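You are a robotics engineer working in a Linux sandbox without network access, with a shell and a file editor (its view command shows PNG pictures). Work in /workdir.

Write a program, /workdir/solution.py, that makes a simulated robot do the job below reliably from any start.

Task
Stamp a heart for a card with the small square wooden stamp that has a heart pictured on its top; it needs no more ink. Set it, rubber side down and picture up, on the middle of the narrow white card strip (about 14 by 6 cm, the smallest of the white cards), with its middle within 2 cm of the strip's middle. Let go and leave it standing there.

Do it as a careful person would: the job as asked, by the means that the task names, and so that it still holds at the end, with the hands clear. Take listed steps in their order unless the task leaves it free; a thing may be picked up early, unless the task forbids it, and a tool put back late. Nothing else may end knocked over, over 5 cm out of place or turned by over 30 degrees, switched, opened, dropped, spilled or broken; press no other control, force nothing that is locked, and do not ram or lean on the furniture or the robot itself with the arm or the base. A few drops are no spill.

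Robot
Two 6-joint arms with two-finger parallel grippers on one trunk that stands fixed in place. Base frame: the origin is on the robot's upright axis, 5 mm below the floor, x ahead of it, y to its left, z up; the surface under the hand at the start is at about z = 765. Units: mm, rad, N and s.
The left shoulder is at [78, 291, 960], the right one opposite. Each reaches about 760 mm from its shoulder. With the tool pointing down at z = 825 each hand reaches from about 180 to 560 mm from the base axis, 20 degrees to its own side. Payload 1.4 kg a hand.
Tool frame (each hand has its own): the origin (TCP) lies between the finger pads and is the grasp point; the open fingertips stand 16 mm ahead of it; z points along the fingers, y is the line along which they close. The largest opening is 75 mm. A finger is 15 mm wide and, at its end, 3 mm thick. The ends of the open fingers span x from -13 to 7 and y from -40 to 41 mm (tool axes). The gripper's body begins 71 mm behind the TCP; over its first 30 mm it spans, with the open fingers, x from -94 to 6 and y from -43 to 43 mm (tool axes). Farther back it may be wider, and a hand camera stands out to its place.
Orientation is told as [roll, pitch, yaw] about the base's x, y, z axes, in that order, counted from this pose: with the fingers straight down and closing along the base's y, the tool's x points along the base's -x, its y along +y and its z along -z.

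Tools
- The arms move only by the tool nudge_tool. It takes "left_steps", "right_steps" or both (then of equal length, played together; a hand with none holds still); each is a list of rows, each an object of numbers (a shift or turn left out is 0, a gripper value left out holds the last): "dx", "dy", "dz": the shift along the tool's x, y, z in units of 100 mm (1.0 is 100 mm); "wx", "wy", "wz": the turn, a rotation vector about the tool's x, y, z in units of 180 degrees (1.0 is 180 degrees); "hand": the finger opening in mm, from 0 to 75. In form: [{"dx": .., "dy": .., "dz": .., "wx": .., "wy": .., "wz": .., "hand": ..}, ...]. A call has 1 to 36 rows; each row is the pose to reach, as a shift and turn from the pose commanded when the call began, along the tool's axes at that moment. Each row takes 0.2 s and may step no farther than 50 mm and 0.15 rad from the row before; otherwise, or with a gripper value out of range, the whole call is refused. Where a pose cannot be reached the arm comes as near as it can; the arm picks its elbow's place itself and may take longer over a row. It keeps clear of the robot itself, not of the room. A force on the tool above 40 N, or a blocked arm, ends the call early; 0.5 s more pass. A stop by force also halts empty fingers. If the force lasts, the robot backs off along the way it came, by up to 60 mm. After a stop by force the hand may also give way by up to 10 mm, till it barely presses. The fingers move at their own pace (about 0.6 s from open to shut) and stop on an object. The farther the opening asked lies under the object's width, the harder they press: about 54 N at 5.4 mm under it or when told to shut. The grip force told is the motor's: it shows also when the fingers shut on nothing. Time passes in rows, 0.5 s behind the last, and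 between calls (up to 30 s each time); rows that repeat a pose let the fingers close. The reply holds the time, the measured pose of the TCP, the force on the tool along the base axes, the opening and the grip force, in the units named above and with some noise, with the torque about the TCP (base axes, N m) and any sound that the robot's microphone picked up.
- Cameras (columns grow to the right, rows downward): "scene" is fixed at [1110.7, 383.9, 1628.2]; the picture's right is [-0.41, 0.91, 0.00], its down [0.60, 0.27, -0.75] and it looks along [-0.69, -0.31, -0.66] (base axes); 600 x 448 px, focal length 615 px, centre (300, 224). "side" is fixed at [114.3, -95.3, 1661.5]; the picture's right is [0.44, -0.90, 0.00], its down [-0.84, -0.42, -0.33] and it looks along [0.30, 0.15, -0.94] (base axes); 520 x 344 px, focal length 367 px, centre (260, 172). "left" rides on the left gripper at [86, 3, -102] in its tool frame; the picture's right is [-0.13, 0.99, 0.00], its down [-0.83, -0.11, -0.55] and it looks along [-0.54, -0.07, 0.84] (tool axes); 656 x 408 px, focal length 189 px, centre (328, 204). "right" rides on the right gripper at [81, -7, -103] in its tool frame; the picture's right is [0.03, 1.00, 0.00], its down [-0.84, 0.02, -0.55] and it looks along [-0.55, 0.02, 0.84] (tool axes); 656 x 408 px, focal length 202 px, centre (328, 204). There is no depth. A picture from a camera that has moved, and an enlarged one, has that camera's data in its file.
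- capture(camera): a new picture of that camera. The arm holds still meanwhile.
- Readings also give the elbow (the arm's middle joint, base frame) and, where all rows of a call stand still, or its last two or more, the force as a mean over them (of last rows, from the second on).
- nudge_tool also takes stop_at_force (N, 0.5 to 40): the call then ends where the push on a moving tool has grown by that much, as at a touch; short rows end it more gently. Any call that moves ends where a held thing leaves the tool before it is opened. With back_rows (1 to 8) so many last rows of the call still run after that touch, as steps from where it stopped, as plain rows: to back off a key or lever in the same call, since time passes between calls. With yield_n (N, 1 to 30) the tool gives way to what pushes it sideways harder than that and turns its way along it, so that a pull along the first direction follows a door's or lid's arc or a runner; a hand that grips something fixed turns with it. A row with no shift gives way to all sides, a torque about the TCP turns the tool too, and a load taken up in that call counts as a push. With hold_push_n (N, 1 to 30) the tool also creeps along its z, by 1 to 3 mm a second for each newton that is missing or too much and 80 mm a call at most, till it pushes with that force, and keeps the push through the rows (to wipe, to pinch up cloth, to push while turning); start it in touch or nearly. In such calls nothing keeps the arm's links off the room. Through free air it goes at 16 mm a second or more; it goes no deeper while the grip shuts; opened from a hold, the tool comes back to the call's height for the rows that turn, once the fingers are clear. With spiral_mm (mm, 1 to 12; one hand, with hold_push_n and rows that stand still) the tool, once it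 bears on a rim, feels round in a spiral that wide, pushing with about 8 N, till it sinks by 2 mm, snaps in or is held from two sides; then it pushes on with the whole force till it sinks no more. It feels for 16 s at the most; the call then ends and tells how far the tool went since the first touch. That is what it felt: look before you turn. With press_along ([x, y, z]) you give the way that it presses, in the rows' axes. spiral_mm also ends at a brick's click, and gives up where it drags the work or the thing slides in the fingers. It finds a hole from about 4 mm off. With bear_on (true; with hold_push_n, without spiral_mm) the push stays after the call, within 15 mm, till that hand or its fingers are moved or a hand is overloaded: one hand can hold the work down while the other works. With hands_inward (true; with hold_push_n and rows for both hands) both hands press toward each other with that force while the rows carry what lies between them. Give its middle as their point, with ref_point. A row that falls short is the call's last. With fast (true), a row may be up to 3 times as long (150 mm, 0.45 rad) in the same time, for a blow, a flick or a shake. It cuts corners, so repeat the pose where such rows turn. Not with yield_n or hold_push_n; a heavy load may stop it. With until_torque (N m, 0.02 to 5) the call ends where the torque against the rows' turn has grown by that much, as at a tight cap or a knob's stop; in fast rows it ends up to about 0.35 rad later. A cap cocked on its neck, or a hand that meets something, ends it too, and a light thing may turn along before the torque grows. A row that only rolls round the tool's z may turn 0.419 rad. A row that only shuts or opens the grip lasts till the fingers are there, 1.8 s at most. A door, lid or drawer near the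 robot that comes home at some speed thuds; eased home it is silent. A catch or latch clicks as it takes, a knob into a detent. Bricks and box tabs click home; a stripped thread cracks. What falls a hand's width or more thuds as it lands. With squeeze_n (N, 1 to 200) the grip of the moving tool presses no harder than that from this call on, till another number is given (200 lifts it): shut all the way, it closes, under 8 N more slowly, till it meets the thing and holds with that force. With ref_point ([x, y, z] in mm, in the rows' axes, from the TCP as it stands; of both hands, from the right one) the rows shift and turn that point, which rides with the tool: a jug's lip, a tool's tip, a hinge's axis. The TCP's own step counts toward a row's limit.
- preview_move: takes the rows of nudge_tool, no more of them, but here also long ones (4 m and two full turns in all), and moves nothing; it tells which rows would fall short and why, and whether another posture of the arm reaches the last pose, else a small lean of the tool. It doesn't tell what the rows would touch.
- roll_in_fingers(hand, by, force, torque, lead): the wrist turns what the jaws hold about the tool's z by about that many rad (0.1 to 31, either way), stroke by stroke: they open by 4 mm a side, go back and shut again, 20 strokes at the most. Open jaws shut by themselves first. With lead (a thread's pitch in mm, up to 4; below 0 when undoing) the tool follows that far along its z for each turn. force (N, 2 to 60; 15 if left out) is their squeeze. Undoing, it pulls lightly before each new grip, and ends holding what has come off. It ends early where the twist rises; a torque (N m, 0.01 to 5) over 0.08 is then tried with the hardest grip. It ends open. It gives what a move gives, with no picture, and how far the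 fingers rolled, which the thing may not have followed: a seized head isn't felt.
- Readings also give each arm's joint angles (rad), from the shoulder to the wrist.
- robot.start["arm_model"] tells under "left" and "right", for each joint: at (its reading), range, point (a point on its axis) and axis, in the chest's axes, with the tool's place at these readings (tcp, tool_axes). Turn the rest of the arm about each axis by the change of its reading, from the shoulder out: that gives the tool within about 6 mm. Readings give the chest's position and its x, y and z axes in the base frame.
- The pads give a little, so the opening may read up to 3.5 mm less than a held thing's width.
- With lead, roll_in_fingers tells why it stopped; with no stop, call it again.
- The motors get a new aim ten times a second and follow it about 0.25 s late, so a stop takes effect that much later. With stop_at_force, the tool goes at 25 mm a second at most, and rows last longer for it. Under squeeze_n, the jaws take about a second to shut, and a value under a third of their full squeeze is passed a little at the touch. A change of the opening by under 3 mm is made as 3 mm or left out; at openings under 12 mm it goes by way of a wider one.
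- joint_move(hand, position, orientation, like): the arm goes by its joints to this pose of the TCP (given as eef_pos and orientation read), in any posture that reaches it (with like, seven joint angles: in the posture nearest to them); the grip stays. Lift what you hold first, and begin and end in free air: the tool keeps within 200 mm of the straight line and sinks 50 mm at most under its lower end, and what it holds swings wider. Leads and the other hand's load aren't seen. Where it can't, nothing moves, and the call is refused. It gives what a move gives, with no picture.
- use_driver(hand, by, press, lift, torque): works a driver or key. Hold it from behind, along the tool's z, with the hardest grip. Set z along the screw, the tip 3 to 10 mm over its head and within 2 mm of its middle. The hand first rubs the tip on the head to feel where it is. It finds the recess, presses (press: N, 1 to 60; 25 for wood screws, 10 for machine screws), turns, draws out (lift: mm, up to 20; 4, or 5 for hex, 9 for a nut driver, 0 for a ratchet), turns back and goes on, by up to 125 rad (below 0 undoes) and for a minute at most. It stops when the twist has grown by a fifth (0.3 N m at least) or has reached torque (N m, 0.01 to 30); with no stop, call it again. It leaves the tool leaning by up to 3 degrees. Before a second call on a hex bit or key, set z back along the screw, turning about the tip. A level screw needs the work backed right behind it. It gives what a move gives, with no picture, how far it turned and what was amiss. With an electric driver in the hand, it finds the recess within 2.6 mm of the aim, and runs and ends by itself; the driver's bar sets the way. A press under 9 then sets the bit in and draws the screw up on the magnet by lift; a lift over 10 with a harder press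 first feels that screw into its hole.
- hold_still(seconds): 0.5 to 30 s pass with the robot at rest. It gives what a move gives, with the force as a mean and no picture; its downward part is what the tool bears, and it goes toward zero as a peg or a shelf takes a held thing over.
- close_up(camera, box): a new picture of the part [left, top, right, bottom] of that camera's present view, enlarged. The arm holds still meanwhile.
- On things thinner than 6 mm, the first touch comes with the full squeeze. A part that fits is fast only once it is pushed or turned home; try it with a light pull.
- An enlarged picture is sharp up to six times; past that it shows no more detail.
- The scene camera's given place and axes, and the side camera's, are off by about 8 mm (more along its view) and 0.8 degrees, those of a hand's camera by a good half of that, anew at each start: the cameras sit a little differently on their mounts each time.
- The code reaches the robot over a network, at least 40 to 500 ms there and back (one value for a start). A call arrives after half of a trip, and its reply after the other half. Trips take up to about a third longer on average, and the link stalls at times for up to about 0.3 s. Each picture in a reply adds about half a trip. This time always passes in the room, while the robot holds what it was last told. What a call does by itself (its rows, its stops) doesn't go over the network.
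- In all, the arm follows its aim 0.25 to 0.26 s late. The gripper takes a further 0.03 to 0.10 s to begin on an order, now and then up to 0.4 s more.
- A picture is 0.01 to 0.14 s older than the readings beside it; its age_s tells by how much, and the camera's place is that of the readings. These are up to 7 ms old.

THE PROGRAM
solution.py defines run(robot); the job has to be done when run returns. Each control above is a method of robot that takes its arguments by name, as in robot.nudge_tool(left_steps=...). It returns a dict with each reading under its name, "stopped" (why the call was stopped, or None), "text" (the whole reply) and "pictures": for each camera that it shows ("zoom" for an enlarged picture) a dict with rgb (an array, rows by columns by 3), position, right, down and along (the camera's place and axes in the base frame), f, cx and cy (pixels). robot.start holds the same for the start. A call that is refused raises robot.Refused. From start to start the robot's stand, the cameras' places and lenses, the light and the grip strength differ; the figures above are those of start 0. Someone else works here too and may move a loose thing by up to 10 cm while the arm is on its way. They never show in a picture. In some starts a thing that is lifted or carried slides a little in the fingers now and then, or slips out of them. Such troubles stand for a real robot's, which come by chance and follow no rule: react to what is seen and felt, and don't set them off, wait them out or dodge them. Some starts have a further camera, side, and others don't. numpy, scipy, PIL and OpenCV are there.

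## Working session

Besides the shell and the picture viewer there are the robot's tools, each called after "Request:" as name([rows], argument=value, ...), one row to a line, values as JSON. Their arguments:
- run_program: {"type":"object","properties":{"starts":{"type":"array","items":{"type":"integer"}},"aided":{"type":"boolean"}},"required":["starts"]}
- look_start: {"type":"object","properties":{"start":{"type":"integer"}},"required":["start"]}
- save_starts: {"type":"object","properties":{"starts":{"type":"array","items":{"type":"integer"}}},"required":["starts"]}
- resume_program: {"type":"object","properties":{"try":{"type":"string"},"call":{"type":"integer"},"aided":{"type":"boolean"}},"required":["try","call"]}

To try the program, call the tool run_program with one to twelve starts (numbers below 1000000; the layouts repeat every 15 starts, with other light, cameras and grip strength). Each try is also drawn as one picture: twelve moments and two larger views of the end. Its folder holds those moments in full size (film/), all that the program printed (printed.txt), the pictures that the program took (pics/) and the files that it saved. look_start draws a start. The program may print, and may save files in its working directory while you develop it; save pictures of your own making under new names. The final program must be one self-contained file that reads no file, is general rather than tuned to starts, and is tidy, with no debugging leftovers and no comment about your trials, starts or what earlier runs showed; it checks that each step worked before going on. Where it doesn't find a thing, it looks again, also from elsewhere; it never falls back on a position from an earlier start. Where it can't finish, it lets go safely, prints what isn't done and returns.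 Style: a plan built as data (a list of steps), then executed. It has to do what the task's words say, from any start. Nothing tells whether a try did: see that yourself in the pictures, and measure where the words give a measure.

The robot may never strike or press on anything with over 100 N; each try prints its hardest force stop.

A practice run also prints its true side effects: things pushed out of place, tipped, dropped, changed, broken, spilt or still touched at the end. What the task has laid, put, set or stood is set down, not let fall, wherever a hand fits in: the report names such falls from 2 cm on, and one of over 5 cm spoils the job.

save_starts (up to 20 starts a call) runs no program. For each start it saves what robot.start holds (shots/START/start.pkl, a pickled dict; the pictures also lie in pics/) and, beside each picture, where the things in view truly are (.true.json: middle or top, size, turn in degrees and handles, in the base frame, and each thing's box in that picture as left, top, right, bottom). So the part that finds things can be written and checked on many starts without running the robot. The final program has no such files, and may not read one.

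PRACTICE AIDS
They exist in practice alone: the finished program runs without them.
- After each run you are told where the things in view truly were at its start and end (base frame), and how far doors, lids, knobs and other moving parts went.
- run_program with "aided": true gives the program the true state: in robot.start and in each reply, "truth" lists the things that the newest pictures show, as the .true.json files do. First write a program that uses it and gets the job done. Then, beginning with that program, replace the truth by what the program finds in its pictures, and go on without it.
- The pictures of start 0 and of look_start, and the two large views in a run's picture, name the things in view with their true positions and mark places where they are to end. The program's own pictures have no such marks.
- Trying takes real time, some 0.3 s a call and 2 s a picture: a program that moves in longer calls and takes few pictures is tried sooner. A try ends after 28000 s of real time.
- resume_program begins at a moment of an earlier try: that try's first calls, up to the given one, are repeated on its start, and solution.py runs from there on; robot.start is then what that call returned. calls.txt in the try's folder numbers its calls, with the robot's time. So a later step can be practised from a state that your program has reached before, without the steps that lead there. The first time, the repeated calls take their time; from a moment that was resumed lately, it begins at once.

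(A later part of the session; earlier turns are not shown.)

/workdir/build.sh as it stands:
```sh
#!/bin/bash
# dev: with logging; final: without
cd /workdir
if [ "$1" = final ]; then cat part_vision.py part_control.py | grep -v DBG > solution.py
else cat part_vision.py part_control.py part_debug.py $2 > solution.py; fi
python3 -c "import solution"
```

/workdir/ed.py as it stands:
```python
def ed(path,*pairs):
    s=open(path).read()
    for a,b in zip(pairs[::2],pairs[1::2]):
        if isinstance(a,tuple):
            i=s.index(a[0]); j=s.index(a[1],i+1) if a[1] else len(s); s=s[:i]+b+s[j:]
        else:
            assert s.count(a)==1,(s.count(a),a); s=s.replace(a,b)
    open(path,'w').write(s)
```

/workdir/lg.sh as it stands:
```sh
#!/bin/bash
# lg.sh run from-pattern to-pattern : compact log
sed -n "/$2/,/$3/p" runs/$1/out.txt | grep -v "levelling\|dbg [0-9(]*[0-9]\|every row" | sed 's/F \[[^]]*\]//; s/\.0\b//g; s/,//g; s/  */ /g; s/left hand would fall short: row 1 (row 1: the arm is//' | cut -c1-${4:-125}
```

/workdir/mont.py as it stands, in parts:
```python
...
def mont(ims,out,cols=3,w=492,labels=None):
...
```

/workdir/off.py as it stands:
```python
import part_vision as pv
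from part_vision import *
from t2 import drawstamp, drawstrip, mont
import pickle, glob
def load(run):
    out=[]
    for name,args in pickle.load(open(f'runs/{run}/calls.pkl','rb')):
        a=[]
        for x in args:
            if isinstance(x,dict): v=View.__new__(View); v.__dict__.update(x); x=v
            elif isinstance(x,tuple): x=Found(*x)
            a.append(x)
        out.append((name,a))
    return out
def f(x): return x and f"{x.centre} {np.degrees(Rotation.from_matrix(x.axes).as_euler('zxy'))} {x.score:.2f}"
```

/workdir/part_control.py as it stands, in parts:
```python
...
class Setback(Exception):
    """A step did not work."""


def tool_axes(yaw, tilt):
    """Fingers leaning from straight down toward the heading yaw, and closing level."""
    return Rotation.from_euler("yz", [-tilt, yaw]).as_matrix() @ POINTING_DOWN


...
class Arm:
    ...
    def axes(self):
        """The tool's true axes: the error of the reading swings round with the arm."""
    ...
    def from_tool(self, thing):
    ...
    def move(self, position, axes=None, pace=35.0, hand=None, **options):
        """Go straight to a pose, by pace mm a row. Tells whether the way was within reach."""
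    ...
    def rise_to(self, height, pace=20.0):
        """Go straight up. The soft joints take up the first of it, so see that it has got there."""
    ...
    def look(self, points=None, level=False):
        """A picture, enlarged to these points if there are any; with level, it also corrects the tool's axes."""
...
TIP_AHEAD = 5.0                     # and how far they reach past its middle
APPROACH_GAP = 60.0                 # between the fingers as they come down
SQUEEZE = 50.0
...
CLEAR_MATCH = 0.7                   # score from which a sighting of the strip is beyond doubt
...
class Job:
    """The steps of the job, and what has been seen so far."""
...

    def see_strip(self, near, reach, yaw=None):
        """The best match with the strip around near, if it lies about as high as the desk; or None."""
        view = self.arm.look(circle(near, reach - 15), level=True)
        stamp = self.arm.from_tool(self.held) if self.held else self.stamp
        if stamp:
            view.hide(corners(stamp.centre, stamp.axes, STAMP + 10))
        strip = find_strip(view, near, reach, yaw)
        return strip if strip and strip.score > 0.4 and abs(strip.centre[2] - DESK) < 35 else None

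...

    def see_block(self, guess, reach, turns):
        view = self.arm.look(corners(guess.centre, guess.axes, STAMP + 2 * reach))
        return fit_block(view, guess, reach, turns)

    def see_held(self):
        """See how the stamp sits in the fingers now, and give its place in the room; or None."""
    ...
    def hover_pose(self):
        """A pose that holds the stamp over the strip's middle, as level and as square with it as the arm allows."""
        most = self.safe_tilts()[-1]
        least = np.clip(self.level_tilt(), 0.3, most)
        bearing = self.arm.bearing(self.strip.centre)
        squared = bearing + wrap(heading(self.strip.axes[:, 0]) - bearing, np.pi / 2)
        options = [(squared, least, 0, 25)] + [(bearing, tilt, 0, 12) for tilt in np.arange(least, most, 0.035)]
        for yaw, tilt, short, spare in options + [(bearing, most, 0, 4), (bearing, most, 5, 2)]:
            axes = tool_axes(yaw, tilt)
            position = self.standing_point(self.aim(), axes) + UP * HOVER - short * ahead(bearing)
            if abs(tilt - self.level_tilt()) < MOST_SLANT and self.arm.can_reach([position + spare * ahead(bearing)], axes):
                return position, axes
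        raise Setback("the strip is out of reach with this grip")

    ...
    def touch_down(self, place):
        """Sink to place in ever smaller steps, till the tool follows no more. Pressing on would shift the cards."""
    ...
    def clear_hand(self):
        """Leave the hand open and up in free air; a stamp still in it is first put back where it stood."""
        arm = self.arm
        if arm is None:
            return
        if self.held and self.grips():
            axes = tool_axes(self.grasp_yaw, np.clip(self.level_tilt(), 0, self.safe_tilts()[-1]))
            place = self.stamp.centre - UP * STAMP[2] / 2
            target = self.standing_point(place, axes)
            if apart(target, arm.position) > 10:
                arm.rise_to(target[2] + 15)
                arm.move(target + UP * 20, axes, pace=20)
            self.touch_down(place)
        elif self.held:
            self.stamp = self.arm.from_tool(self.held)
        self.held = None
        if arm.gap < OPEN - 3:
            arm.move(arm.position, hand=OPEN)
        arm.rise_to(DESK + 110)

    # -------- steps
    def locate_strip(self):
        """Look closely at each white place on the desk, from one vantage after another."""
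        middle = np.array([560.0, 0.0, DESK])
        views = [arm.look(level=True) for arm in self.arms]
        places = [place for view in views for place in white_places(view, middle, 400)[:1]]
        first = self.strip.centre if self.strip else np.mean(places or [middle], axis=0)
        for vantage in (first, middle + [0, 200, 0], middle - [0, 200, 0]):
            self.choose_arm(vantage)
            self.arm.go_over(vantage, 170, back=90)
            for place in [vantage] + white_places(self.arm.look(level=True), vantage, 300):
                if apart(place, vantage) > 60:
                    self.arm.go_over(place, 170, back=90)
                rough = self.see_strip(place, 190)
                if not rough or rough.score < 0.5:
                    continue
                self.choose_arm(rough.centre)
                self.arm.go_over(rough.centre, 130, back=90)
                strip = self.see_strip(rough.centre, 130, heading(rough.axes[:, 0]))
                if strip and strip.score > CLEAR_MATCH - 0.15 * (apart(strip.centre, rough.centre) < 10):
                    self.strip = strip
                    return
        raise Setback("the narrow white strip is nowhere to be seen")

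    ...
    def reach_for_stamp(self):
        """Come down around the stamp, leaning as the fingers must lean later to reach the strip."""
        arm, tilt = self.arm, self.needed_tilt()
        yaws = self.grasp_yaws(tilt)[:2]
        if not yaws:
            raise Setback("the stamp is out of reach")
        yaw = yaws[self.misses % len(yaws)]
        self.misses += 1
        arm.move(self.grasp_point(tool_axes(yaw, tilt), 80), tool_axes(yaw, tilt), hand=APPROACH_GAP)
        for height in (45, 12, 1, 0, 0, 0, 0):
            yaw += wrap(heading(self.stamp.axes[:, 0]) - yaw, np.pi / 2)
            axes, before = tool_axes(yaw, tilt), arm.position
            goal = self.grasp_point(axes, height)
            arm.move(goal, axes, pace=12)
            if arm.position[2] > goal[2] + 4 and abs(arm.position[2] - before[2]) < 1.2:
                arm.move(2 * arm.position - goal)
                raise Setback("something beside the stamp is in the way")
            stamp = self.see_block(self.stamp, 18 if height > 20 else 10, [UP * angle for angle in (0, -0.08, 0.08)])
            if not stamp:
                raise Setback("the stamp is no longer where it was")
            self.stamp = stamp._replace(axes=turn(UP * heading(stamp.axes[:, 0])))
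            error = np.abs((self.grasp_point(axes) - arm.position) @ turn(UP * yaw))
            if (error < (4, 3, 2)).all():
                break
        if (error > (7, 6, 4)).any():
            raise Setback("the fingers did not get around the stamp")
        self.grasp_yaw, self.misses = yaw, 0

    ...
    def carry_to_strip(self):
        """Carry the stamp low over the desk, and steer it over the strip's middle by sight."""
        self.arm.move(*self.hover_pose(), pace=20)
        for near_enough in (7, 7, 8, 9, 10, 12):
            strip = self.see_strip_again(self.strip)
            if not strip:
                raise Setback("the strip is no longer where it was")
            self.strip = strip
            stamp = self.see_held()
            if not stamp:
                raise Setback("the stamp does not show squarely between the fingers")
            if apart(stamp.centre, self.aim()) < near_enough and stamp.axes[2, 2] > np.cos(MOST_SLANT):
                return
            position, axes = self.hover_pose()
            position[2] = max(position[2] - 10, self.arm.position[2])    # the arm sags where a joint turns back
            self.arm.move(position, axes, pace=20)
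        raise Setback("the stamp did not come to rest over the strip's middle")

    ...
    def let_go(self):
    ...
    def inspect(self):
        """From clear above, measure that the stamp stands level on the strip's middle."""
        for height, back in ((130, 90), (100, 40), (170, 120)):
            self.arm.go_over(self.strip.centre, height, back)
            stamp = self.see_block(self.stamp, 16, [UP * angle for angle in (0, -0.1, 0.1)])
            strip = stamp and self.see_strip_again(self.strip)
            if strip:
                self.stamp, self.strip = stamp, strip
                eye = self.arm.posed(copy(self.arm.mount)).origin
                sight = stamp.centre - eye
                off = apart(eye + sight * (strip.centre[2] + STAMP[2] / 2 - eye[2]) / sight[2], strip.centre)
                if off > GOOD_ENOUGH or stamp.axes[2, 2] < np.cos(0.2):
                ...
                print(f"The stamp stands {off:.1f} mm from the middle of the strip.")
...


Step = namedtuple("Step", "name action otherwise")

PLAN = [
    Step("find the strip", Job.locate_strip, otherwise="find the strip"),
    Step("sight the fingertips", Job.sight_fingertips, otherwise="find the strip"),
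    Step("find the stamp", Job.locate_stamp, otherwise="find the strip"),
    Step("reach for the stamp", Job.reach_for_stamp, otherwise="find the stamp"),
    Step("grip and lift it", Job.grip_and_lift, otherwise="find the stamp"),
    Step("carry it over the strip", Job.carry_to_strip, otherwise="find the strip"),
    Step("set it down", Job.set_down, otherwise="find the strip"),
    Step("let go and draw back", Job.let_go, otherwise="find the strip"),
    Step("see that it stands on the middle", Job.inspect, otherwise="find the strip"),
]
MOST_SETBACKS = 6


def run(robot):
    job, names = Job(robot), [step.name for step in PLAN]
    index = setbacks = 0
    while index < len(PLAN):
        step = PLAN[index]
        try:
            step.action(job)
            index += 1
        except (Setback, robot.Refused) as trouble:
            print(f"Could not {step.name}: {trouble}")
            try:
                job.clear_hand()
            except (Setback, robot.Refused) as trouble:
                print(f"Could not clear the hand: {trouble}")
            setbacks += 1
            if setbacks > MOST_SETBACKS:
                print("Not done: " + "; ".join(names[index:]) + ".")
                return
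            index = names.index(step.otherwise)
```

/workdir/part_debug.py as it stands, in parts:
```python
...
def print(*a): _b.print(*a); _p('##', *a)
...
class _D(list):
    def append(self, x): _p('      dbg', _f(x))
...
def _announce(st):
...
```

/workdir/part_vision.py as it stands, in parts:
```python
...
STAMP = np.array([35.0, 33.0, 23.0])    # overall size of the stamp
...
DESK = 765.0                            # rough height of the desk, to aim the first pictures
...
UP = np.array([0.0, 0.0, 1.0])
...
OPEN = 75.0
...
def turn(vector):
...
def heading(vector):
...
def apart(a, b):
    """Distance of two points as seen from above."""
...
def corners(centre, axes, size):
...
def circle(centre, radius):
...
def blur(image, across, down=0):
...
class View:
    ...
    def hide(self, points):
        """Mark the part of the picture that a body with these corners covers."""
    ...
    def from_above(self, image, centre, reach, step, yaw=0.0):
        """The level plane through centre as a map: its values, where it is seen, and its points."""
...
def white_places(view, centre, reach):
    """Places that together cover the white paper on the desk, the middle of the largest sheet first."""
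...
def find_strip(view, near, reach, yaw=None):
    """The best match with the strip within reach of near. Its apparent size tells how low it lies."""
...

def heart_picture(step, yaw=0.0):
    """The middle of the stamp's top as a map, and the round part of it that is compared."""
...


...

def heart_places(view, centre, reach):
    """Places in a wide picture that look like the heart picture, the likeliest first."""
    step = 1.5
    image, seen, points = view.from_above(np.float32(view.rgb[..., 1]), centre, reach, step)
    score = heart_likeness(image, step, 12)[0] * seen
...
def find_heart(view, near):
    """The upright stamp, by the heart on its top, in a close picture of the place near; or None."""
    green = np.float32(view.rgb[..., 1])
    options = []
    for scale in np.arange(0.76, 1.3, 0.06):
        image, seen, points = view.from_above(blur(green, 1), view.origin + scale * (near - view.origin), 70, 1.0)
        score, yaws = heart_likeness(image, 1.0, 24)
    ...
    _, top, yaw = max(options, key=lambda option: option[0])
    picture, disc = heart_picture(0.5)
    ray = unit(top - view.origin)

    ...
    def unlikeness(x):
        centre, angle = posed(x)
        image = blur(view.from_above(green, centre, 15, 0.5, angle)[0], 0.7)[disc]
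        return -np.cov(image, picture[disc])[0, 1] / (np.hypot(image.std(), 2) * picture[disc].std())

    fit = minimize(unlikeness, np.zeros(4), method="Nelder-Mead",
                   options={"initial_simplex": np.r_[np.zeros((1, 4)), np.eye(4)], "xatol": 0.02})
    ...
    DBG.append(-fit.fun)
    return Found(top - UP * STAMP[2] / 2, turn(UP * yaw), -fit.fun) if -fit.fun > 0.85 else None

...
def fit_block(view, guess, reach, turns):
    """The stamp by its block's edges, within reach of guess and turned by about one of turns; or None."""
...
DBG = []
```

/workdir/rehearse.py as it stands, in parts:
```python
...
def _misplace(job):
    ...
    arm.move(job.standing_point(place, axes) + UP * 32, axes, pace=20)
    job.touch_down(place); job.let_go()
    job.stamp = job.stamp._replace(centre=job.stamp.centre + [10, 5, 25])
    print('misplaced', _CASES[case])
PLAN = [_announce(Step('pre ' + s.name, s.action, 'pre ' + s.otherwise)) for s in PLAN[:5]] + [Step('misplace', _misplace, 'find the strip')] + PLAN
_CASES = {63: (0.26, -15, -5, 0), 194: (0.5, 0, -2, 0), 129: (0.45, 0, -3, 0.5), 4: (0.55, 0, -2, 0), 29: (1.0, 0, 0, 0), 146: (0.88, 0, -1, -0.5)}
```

```bash
cd /workdir && ./lg.sh 009_start120 "36 find_heart" "STEP grip" 140; cat > t6.py <<'E'
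from off import *
ims=[];lab=[]
for r,ks,pos in (('009_start125',[38,39,46],None),('009_start126',[37],None),('009_start131',[100,102,103],None),('009_start129',[40],None),('009_start121',[38],None)):
    L=load(r)
    for k in ks:
        v,near=L[k][1]
        im=v.from_above(v.rgb,near,45,0.35)[0]
        ims.append(im);lab.append(f'{r[-3:]}:{k}')
mont(ims,'m.png',5,260,lab)
E
python3 t6.py
```

```text
 36 find_heart [394.5 -15.6 781.6] [-77.8 0. 0. ] 0.96
 37 fit_block [399.5 -20.1 773.9] [-77.7 -4.6 -5.3] 0.99
STEP reach for the stamp
 preview left hand would fall short: row 1 2 (row 1: joint 4 at its end (1 is at the shoulder); short by 21.
 c60 75.8 l d37.9 [386.7 7.2 860.3] 59.9 | [382 0 776] 1 765 [601 63 770]
 c61 77.3 l d25.9 [392.8 -1.5 846] 59.9 | [363 53 776] 0 765 [601 63 770]
 38 fit_block None
## Could not reach for the stamp: the stamp is no longer where it was
 c63 79.5 l d0 [392.9 -2 846.1] 74.9 | [363 53 776] 0 765 [601 63 770]
 c64 80.7 l d28.9 [389.3 1.7 860.9] 74.9 | [363 53 776] 0 765 [601 63 770]
 c65 81.8 l d14.1 [390.4 0.6 875.3] 74.9 | [363 53 776] 0 765 [601 63 770]
STEP find the stamp
 c66 84 l d69.6 [374.2 5.1 953.6] 74.9 | [363 53 776] 0 765 [601 63 770]
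 40 heart_places ([367.5 54.9 792.4] [444. 188.4 792.4] [273. 17.4 792.4] [265.5 -24.6 792.4])
 41 find_heart [370.6 54.1 771.3] [-51.8 0. 0. ] 0.98
 c69 86.7 l d78.5 [370.4 49.6 896.8] 74.9 | [363 53 776] 0 765 [601 63 770]
 42 find_heart [370.8 55.6 773. ] [-51.4 0. 0. ] 0.98
 43 fit_block [371.7 55.5 770.9] [-50.7 2.1 -0.8] 0.94
STEP reach for the stamp
 c75 92.8 l d39.5 [354.5 42.6 859.4] 59.9 | [363 53 776] 0 765 [601 63 770]
 c76 94.2 l d32.4 [357.8 43.9 828.7] 59.9 | [363 53 776] 0 765 [601 63 770]
 44 fit_block [375.3 67.9 774.4] [-52.6 -0.9 0.6] 0.97
 c78 96.9 l d40.3 [370.8 63.9 795.8] 59.9 | [363 53 776] 0 765 [601 63 770]
 45 fit_block [374.2 66.7 774.9] [-52. 0.2 0.8] 0.99
 c80 98.8 l d10.2 [371.5 65 785.7] 59.9 | [363 53 776] 0 765 [601 63 770]
 46 fit_block [373.8 66.1 774.9] [-51.7 0.2 0.7] 0.99
STEP grip and lift it
```

View /workdir/m.png

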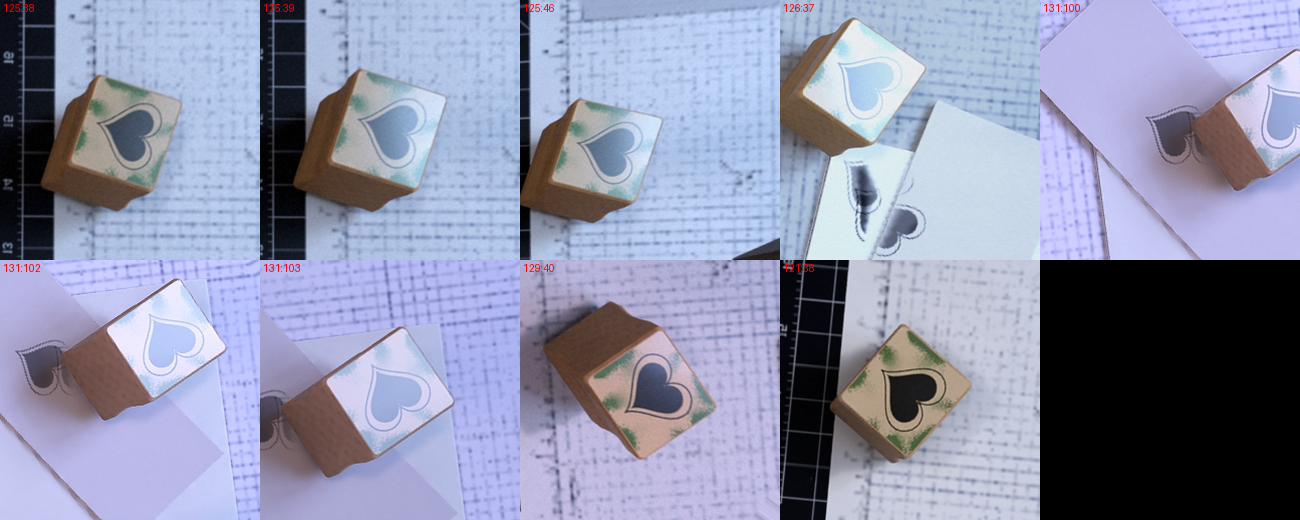

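```bash
cd /workdir && python3 - <<'E'
from ed import ed
ed('part_vision.py',
('def heart_picture(step','def heart_places'),
'''def heart_patterns(step, yaw=0.0):
    """Four orthonormal maps of the middle of the stamp's top: even light, two slopes of glare, and the heart."""
    fine, half = 8, int(15 / step)
    t = np.linspace(0, 2 * np.pi, 120)
    curve = np.c_[16 * np.sin(t) ** 3, 13 * np.cos(t) - 5 * np.cos(2 * t) - 2 * np.cos(3 * t) - np.cos(4 * t) + 2.6]
    curve = curve @ turn(UP * yaw)[:2, :2].T
    canvas = np.ones(((2 * half + 1) * fine,) * 2, np.float32)
    heart, ring = (np.int32((curve * scale / step + half + 0.5) * fine) for scale in (0.595, 0.765))
    cv2.fillPoly(canvas, [heart], 0)
    cv2.polylines(canvas, [ring], True, 0, max(1, round(0.35 * fine / step)))
    x, y = np.mgrid[-half:half + 1, -half:half + 1]
    disc = np.hypot(x, y) <= half + 0.5
    picture = blur(cv2.resize(canvas, disc.shape, interpolation=cv2.INTER_AREA), 0.8)
    basis, weights = np.linalg.qr((np.array([disc, x, y, picture]) * disc).reshape(4, -1).T)
    return np.float32(basis * np.sign(np.diag(weights))).T.reshape(4, *disc.shape)


def heart_match(responses, energy, even, grain):
    """Correlation with the heart pattern, of what is left of a patch once light and glare are taken out."""
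    rest = np.maximum(energy - sum(response ** 2 for response in responses[:3]), 0)
    return responses[3] / np.sqrt(rest + np.count_nonzero(even) * grain ** 2)


def heart_likeness(image, step, turns):
    """For each point of a map, the best match with the heart picture and the heading that gives it."""
    yaws = np.arange(turns) * 2 * np.pi / turns
    image = cv2.copyMakeBorder(image - image.mean(), *[int(15 / step)] * 4, cv2.BORDER_REPLICATE)
    hearts = np.array([cv2.matchTemplate(image, heart_patterns(step, yaw)[3], cv2.TM_CCORR) for yaw in yaws])
    light = heart_patterns(step)[:3]
    responses = [cv2.matchTemplate(image, pattern, cv2.TM_CCORR) for pattern in light] + [hearts.max(0)]
    disc = light[0] > 1e-4
    energy = cv2.matchTemplate(image ** 2, np.float32(disc), cv2.TM_CCORR)
    return heart_match(responses, energy, disc, 5), yaws[hearts.argmax(0)]


''',
'np.float32(view.rgb[..., 1]), centre, reach, step)','np.float32(view.rgb[..., 0]), centre, reach, step)',
'''    green = np.float32(view.rgb[..., 1])
''','''    red = np.float32(view.rgb[..., 0])
''',
'blur(green, 1)','blur(red, 1)',
'''    picture, disc = heart_picture(0.5)
''','''    patterns = heart_patterns(0.5)
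    disc = patterns[0] > 1e-4
''',
('        image = blur(view.from_above(green','    fit = minimize('),
'''        patch = np.float64(blur(view.from_above(red, centre, 15, 0.5, angle)[0], 0.7)[disc])
        patch -= patch.mean()
        return -heart_match(patterns[:, disc] @ patch, patch @ patch, disc, 2)

''')
E
cat > t7.py <<'E'
import sys,time,os
os.environ['OMP_NUM_THREADS']='1'
from off import *
import re
cv2.setNumThreads(1)
for r in sys.argv[1:]:
    L=load(r); txt=open(f'runs/{r}/out.txt').read().split('\n'); out=[]; T=None; tr={}
    for l in txt:
        if '|' in l:
            m=re.findall(r'-?\d+\.?\d*',l.split('|')[1].split(']')[0]); T=np.array(m[:3],float) if len(m)>=3 else T
        m=re.match(r'\s+(\d+) (find_heart|heart_places)',l)
        if m: tr[int(m[1])]=T
    n=0
    for k,(name,a) in enumerate(L):
        if name=='heart_places' and n<40:
            P=heart_places(*a); out.append('P['+' '.join(str(int(apart(p,tr[k]))) for p in P)+']')
        if name=='find_heart' and n<40:
            n+=1; t=time.time(); s=find_heart(*a); sc=pv.DBG[-1]
            b=s and fit_block(a[0],s,3,[np.zeros(3)])
            out.append(f"{int(apart(a[1],tr[k]))}:{sc:.2f}"+(f"*{int(apart(s.centre,tr[k]))}/{pv.DBG[-1]:.2f}" if s else ''))
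    print(r,' '.join(out),round(time.time()-t,1))
E
python3 t7.py 009_start125 009_start126 009_start131 009_start129 008_start102 008_start105 008_start110 008_start114
```

```text
009_start125 P[13 43 36 50] 13:0.95*11/1.00 10:0.95*11/0.98 P[8 209 296 85] 9:0.94*13/0.94 13:0.90*13/0.92 211:0.83 29:0.90*13/0.87 158:0.56 P[33 148 87 155] 33:0.92*20/0.95 18:0.90*18/0.93 148:0.77 156:0.74 228:0.53 P[8 160 90 101] 9:0.92*12/0.96 29:0.92*12/0.94 160:0.82 91:0.79 P[388 269 438 415] 389:0.78 270:0.80 113:0.80 452:0.77 P[211 328 9 315] 9:0.94*14/0.95 13:0.91*12/0.92 210:0.83 328:0.81 30:0.91*12/0.88 P[375 405 224 293] 220:0.82 294:0.80 322:0.83 285:0.80 P[7 204 85 313] 9:0.94*13/0.91 12:0.91*13/0.92 205:0.83 29:0.91*13/0.87 154:0.72 P[5 160 87 170] 8:0.94*12/0.94 11:0.89*12/0.92 162:0.76 170:0.75 234:0.53 P[229 11 159 90] 32:0.89*16/0.94 0.5
009_start126 P[7 360 51 322] 7:0.95*7/0.99 7:0.95*8/0.98 P[154 26 216 22] 26:0.91*12/0.96 155:0.82 55:0.91*12/0.96 21:0.91*12/0.92 P[296 308 216 234] 298:0.78 308:0.75 35:0.90*9/0.83 5:0.90*9/0.87 P[208 25 221 275] 54:0.79 23:0.79 24:0.78 209:0.80 P[310 490 429 320] 312:0.79 319:0.80 352:0.81 508:0.78 P[166 7 207 56] 30:0.89*14/0.96 166:0.82 206:0.78 56:0.89*14/0.94 P[388 451 317 290] 291:0.80 411:0.84 149:0.82 297:0.80 P[11 170 204 246] 32:0.90*14/0.95 169:0.82 58:0.90*15/0.96 204:0.78 P[300 215 233 308] 300:0.78 33:0.90*9/0.82 310:0.75 40:0.90*9/0.86 P[206 273 220 24] 56:0.79 25:0.79 30:0.79 208:0.80 P[298 408 433 473] 299:0.79 308:0.80 0.2
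009_start131 P[12 47 47 40] 12:0.95*7/0.83 6:0.95*5/0.99 P[40 3 142 241] 143:0.83 40:0.93*21/0.06 8:0.93*21/0.10 25:0.93*21/0.09 9:0.94*21/0.08 P[44 1 144 27] 134:0.83 43:0.92*24/0.05 8:0.93*24/0.09 P[48 2 145 168] 47:0.94*30/0.08 8:0.94*28/0.08 145:0.69 23:0.93*28/0.06 194:0.67 P[322 65 252 337] 65:0.89*28/0.16 10:0.94*27/0.06 322:0.53 247:0.58 43:0.93*27/0.08 P[15 305 236 339] 15:0.92*25/-0.09 222:0.73 305:0.82 339:0.74 P[69 373 494 258] 373:0.76 493:0.75 69:0.91*33/0.13 46:0.91*34/0.14 P[54 254 242 196] 54:0.94*24/0.04 254:0.82 256:0.82 194:0.71 P[323 291 52 4] 52:0.93*32/0.07 161:0.82 321:0.82 305:0.84 P[52 3 131 30] 52:0.93*34/0.08 7:0.93*30/0.08 131:0.69 26:0.93*30/0.11 0.5
009_start129 P[4 45 322 43] 4:0.95*4/1.00 4:0.95*5/0.99 P[2 281 221 70] 2:0.95*10/0.97 8:0.94*9/0.94 0.6
008_start102 P[14 46 47 39] 14:0.95*12/0.85 11:0.95*14/0.98 0.6
008_start105 P[9 45 53 233] 10:0.95*8/0.99 8:0.95*9/1.00 0.5
008_start110 P[13 43 50 36] 13:0.96*11/0.99 11:0.96*11/0.99 0.5
008_start114 P[10 53 52 22] 10:0.96*6/0.87 5:0.96*10/0.98 0.5
```

```bash
cd /workdir && ./lg.sh 009_start131 "103 find_heart" "heart_places" 130 | head -90; echo; ./lg.sh 009_start131 "misplaced" "STEP sight" 130 | grep "find_strip\|##" | head -40
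```

```text
 103 find_heart [619.7 15.8 775.6] [-34.4 0. 0. ] 0.92
 104 fit_block [620.9 15.1 774.3] [-35.4 -0. 2. ] 0.91
STEP reach for the stamp
 preview left hand would fall short: row 1 (row 1: the arm can't take that pose from this posture; short by 3
 preview left hand would fall short: row 1 (row 1: the arm can't take that pose from this posture; short by 3
 preview left hand would fall short: row 1 (row 1: the arm can't take that pose from this posture; short by 3
 preview  stretched; short by 365 mm and 0.489 rad; no 
 preview  stretched; short by 353 mm and 0.471 rad; no 
 preview  stretched; short by 342 mm and 0.471 rad; no 
 preview  stretched; short by 330 mm and 0.471 rad; no 
 preview  stretched; short by 318 mm and 0.454 rad; no 
 preview  stretched; short by 306 mm and 0.454 rad; no 
 preview left hand would fall short: row 1 2 (row 1: the arm can't take that pose from this posture; short b
 preview left hand would fall short: row 1 2 (row 1: the arm can't take that pose from this posture; short b
 c134 259.2 l d71.4 [599.2 29.3 871.1] 60.1 | [611 18 779] 0 767 [591 23 768]
 c135 260.8 l d44.1 [601.4 27.7 829.5] 60.1 | [611 18 779] 0 767 [591 23 768]
 105 fit_block [619.2 16.9 781.8] [-34.9 0.1 0.8] 0.91
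 c137 263.2 l d30.9 [614.2 21.6 804.2] 60.1 | [611 18 779] 0 767 [591 23 768]
 106 fit_block [619.7 17.3 783.3] [-34.9 -1.2 -1.4] 0.89
 c139 265.1 l d13 [614.1 21.2 790.6] 60.1 | [611 18 779] 0 767 [591 23 768]
 107 fit_block [620.1 17.4 782.9] [-32.2 -0.8 -1.7] 0.91
STEP grip and lift it
 c141 267.5 l d0 [616.2 20.1 792.6] 32.1 | [612 18 779] 0 768 [591 22 768]
 c142 269 l d25.8 [611.2 22.8 798] 32.1 | [606 21 784] 2 772 [589 23 768]
 c143 270.3 l d20.4 [611.4 21.6 817.2] 32.1 | [607 21 803] 2 791 [589 23 768]
STEP carry it over the strip
 preview  stretched; short by 279 mm and 0.262 rad; no 
 preview  stretched; short by 234 mm and 0.367 rad; no 
 preview  stretched; short by 224 mm and 0.349 rad; no 
## Could not carry it over the strip: the strip is out of reach with this grip
 c147 272.4 l d12.1 [614.1 21.5 818.2] 32.1 | [610 19 805] 1 793 [589 23 768]
 c148 273.7 l d12.6 [616.4 20.6 816.6] 32.1 | [612 18 804] 1 792 [589 23 768]
 c149 274.9 l d11.8 [616 20.6 803.6] 32.1 | [612 18 791] 0 779 [589 23 768]
 108 fit_block [617. 24.3 796. ] [-22.3 -1.6 -2.8] 0.76
 dbg (floor [619.1 13.7 791.1])
 c151 277.1 l d5 [616.3 20.6 799.3] 32.1 | [612 19 786] 0 775 [589 23 768]
 c152 278.3 l d5 [616 21 793.6] 32.1 | [612 19 781] 0 769 [589 23 768]
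 c153 279.2 l d2.2 [616.2 20.5 791.6] 32.1 | [612 18 779] 0 767 [589 23 768]
 c154 280.2 l d2 [616.8 20.2 791.4] 32.1 | [613 18 779] 1 767 [590 23 768]
 c155 281.3 l d0 [616.5 19.9 789.8] 74.5 | [613 18 779] 0 767 [590 23 768]
 c156 283.1 l d85.2 [612.5 22.1 853.3] 74.5 | [613 18 779] 0 767 [590 23 768]
 c157 284.2 l d21.7 [612.7 22.2 876] 74.5 | [613 18 779] 0 767 [590 23 768]
STEP find the strip
 111 white_places ([624. -84. 765.] [708. 84. 765.] [ 488. -144. 765.])
 112 white_places ([580. 152. 765.] [ 556. -376. 765.] [500. -36. 765.] [692. 300. 765.])
 c160 288.7 l d424.1 [665.5 435.6 957.7] 74.5 | [613 18 779] 0 767 [590 23 768]
 114 white_places ([841.6 491.6 769.2] [701.6 759.6 769.2] [737.6 207.6 769.2] [741.6 375.6 769.2])
 116 find_strip [890.3 541.3 743.6] [172. 0. 0.] 0.64
 c163 296.1 l d92.6 [658.6 474.2 879.9] 74.5 | [613 18 779] 0 767 [590 23 768]
 118 find_strip [1021.4 519.3 731.3] [-99. 0. 0.] 0.60
 120 find_strip [893.6 540.2 752.4] [172. 0. 0.] 0.72
 c166 304.8 l d4.6 [652.2 471.7 867.5] 74.5 | [613 18 779] 0 767 [590 23 768]
 122 find_strip [1017. 516. 723.8] [-98. 0. 0.] 0.79
 c168 308.4 l d220.9 [565.9 663.7 950] 74.5 | [613 18 779] 0 767 [590 23 768]
 124 find_strip [594.4 760.4 758. ] [86. 0. 0.] 0.74
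 c170 315.8 l d82.8 [528.7 701.2 884.7] 74.5 | [613 18 779] 0 767 [590 23 768]
 126 find_strip [651.9 752.8 765.8] [85. 0. 0.] 0.71
STEP sight the fingertips
STEP find the stamp
 c172 321.8 l d646 [538 62.2 942.4] 74.5 | [613 18 779] 0 767 [590 23 768]
 128 heart_places ([ 653.1 -110.1 793.8] [570.6 26.4 793.8] [597.6 38.4 793.8] [696.6 189.9 793.8])

## misplaced (1 0 0 0)
 30 find_strip [732.8 -32.4 715.5] [154. 0. 0.] 0.50
 32 find_strip [ 534.6 -175.7 713.2] [172. 0. 0.] 0.83
 34 find_strip [657.8 79. 712. ] [174. 0. 0.] 0.36
 36 find_strip [ 507.1 -159.2 725.4] [174. 0. 0.] 0.70
 38 find_strip [ 623.5 -154.1 744.8] [172. 0. 0.] 0.47
 42 find_strip [633.8 225.7 761.9] [94. 0. 0.] 0.41
 44 find_strip [675.7 82.2 716.8] [172. 0. 0.] 0.38
 46 find_strip [ 534.2 -164.9 720. ] [172. 0. 0.] 0.83
 48 find_strip [622.5 229.2 765.6] [94. 0. 0.] 0.39
 50 find_strip [886.8 537.6 749.1] [172. 0. 0.] 0.65
 52 find_strip [1044.7 515.9 726.5] [-99. 0. 0.] 0.84
 56 find_strip [ 541.3 -109.7 722. ] [176. 0. 0.] 0.87
 58 find_strip [ 539.1 -126.5 721.5] [174. 0. 0.] 0.85
 60 find_strip [702.1 88.6 767.3] [84. 0. 0.] 0.36
 62 find_strip [ 644. -120.1 722.6] [178. 0. 0.] 0.51
 64 find_strip [562. 95.1 717.2] [128. 0. 0.] 0.26
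## Could not find the strip: the narrow white strip is nowhere to be seen
 72 find_strip [705.3 87.4 764.5] [86. 0. 0.] 0.40
 74 find_strip [706.1 87.5 764.4] [84. 0. 0.] 0.42
 76 find_strip [ 532.7 -120.3 719.3] [174. 0. 0.] 0.81
 78 find_strip [620.7 239.1 776.2] [94. 0. 0.] 0.54
 80 find_strip [628.8 224.9 761.9] [93. 0. 0.] 0.40
 82 find_strip [638.9 223.7 764.5] [94. 0. 0.] 0.42
 86 find_strip [633.7 229.8 761.8] [94. 0. 0.] 0.40
 88 find_strip [731.3 -58.1 717.4] [148. 0. 0.] 0.42
 90 find_strip [ 536.4 -166.5 719.4] [172. 0. 0.] 0.83
 92 find_strip [623.1 228.5 765.6] [94. 0. 0.] 0.39
 94 find_strip [853.6 484.2 759.4] [172. 0. 0.] 0.63
 96 find_strip [861.6 483.6 769.2] [173. 0. 0.] 0.68
```

```bash
cd /workdir && python3 - <<'E'
from ed import ed
ed('part_vision.py','if -fit.fun > 0.85 else None','if -fit.fun > 0.86 else None')
ed('part_control.py',
'''    """A step did not work."""

''','''    """A step did not work."""


class StripLost(Setback):
    """A step did not work, and the strip has to be looked for anew."""

''',
('    def see_strip(self, near','    def see_block'),
'''    def may_hold_strip(self, place):
        """Whether place is about within reach, and no farther from the last sighting than things get moved."""
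        in_reach = min(apart(place, arm.shoulder) for arm in self.arms) < 720
        return in_reach and (not self.strip or apart(place, self.strip.centre) < 140)

    def see_strip(self, near, reach, yaw=None):
        """The best match with the strip around near, if it lies where and as high as the strip may; or None."""
        view = self.arm.look(circle(near, reach - 15), level=True)
        stamp = self.arm.from_tool(self.held) if self.held else self.stamp
        if stamp:
            view.hide(corners(stamp.centre, stamp.axes, STAMP + 10))
        strip = find_strip(view, near, reach, yaw)
        if not strip or strip.score < 0.4 or not self.may_hold_strip(strip.centre):
            return None
        height, doubt = (self.strip.centre[2], 18) if self.strip else (DESK, 30)
        return strip if abs(strip.centre[2] - height) < doubt else None

    def see_strip_again(self):
        """A fair match will do where the strip was seen before; anywhere else it has to be a clear one."""
        for reach, yaw in ((125, heading(self.strip.axes[:, 0])), (190, None)):
            found = self.see_strip(self.strip.centre, reach, yaw)
            if found and (found.score > CLEAR_MATCH or apart(found.centre, self.strip.centre) < 18):
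                return found
        return None

''',
'''        if arm.gap < OPEN - 3:
            arm.move(arm.position, hand=OPEN)
        arm.rise_to(DESK + 110)
''','''        if arm.gap < AJAR - 3:
            arm.move(arm.position, hand=AJAR)
        arm.rise_to(DESK + 110)
        arm.move(arm.position, hand=OPEN)
''',
'APPROACH_GAP = 60.0                 # between the fingers as they come down','AJAR = 60.0                         # between the fingers as they come down around the stamp or leave it',
'hand=APPROACH_GAP','hand=AJAR',
'''            for place in [vantage] + white_places(self.arm.look(level=True), vantage, 300):
''','''            for place in filter(self.may_hold_strip, [vantage] + white_places(self.arm.look(level=True), vantage, 300)):
''',
'''            strip = self.see_strip_again(self.strip)
            if not strip:
                raise Setback("the strip is no longer where it was")
            self.strip = strip
            stamp = self.see_held()
            if not stamp:
                raise Setback("the stamp does not show squarely between the fingers")
''','''            stamp = self.see_held()
            if not stamp:
                raise Setback("the stamp does not show squarely between the fingers")
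            strip = self.see_strip_again()
            if not strip:
                raise StripLost("the strip is no longer where it was")
            self.strip = strip
''',
'raise Setback("the strip is out of reach with this grip")','raise StripLost("the strip is out of reach with this grip")',
'strip = stamp and self.see_strip_again(self.strip)','strip = stamp and self.see_strip_again()',
('PLAN = [',None),
'''PLAN = [
    Step("find the strip", Job.locate_strip, otherwise="find the strip"),
    Step("sight the fingertips", Job.sight_fingertips, otherwise="find the strip"),
    Step("find the stamp", Job.locate_stamp, otherwise="find the stamp"),
    Step("reach for the stamp", Job.reach_for_stamp, otherwise="find the stamp"),
    Step("grip and lift it", Job.grip_and_lift, otherwise="find the stamp"),
    Step("carry it over the strip", Job.carry_to_strip, otherwise="find the stamp"),
    Step("set it down", Job.set_down, otherwise="see that it stands on the middle"),
    Step("let go and draw back", Job.let_go, otherwise="see that it stands on the middle"),
    Step("see that it stands on the middle", Job.inspect, otherwise="find the stamp"),
]
MOST_SETBACKS = 6


def run(robot):
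    job, names = Job(robot), [step.name for step in PLAN]
    troubles = (Setback, robot.Refused, ValueError, cv2.error)
    index = setbacks = 0
    while index < len(PLAN):
        step = PLAN[index]
        try:
            step.action(job)
            index += 1
        except troubles as trouble:
            print(f"Could not {step.name}: {trouble}")
            try:
                job.clear_hand()
            except troubles as further:
                print(f"Could not clear the hand: {further}")
            setbacks += 1
            if setbacks > MOST_SETBACKS:
                print("Not done: " + "; ".join(names[index:]) + ".")
                return
            index = 0 if isinstance(trouble, StripLost) else names.index(step.otherwise)
''')
ed('rehearse.py','''    job.touch_down(place); job.let_go()''','''    job.touch_down(place + UP * 4); job.let_go()''',
"PLAN = [_announce(Step('pre ' + s.name, s.action, 'pre ' + s.otherwise)) for s in PLAN[:5]] + [Step('misplace', _misplace, 'find the strip')] + PLAN",
"PLAN = PLAN[:2] + [_announce(Step('pre ' + s.name, s.action, 'pre ' + s.otherwise)) for s in PLAN[2:5]] + [Step('misplace', _misplace, 'find the stamp')] + PLAN[2:]")
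E
./build.sh dev
```

```text
(no output)
```

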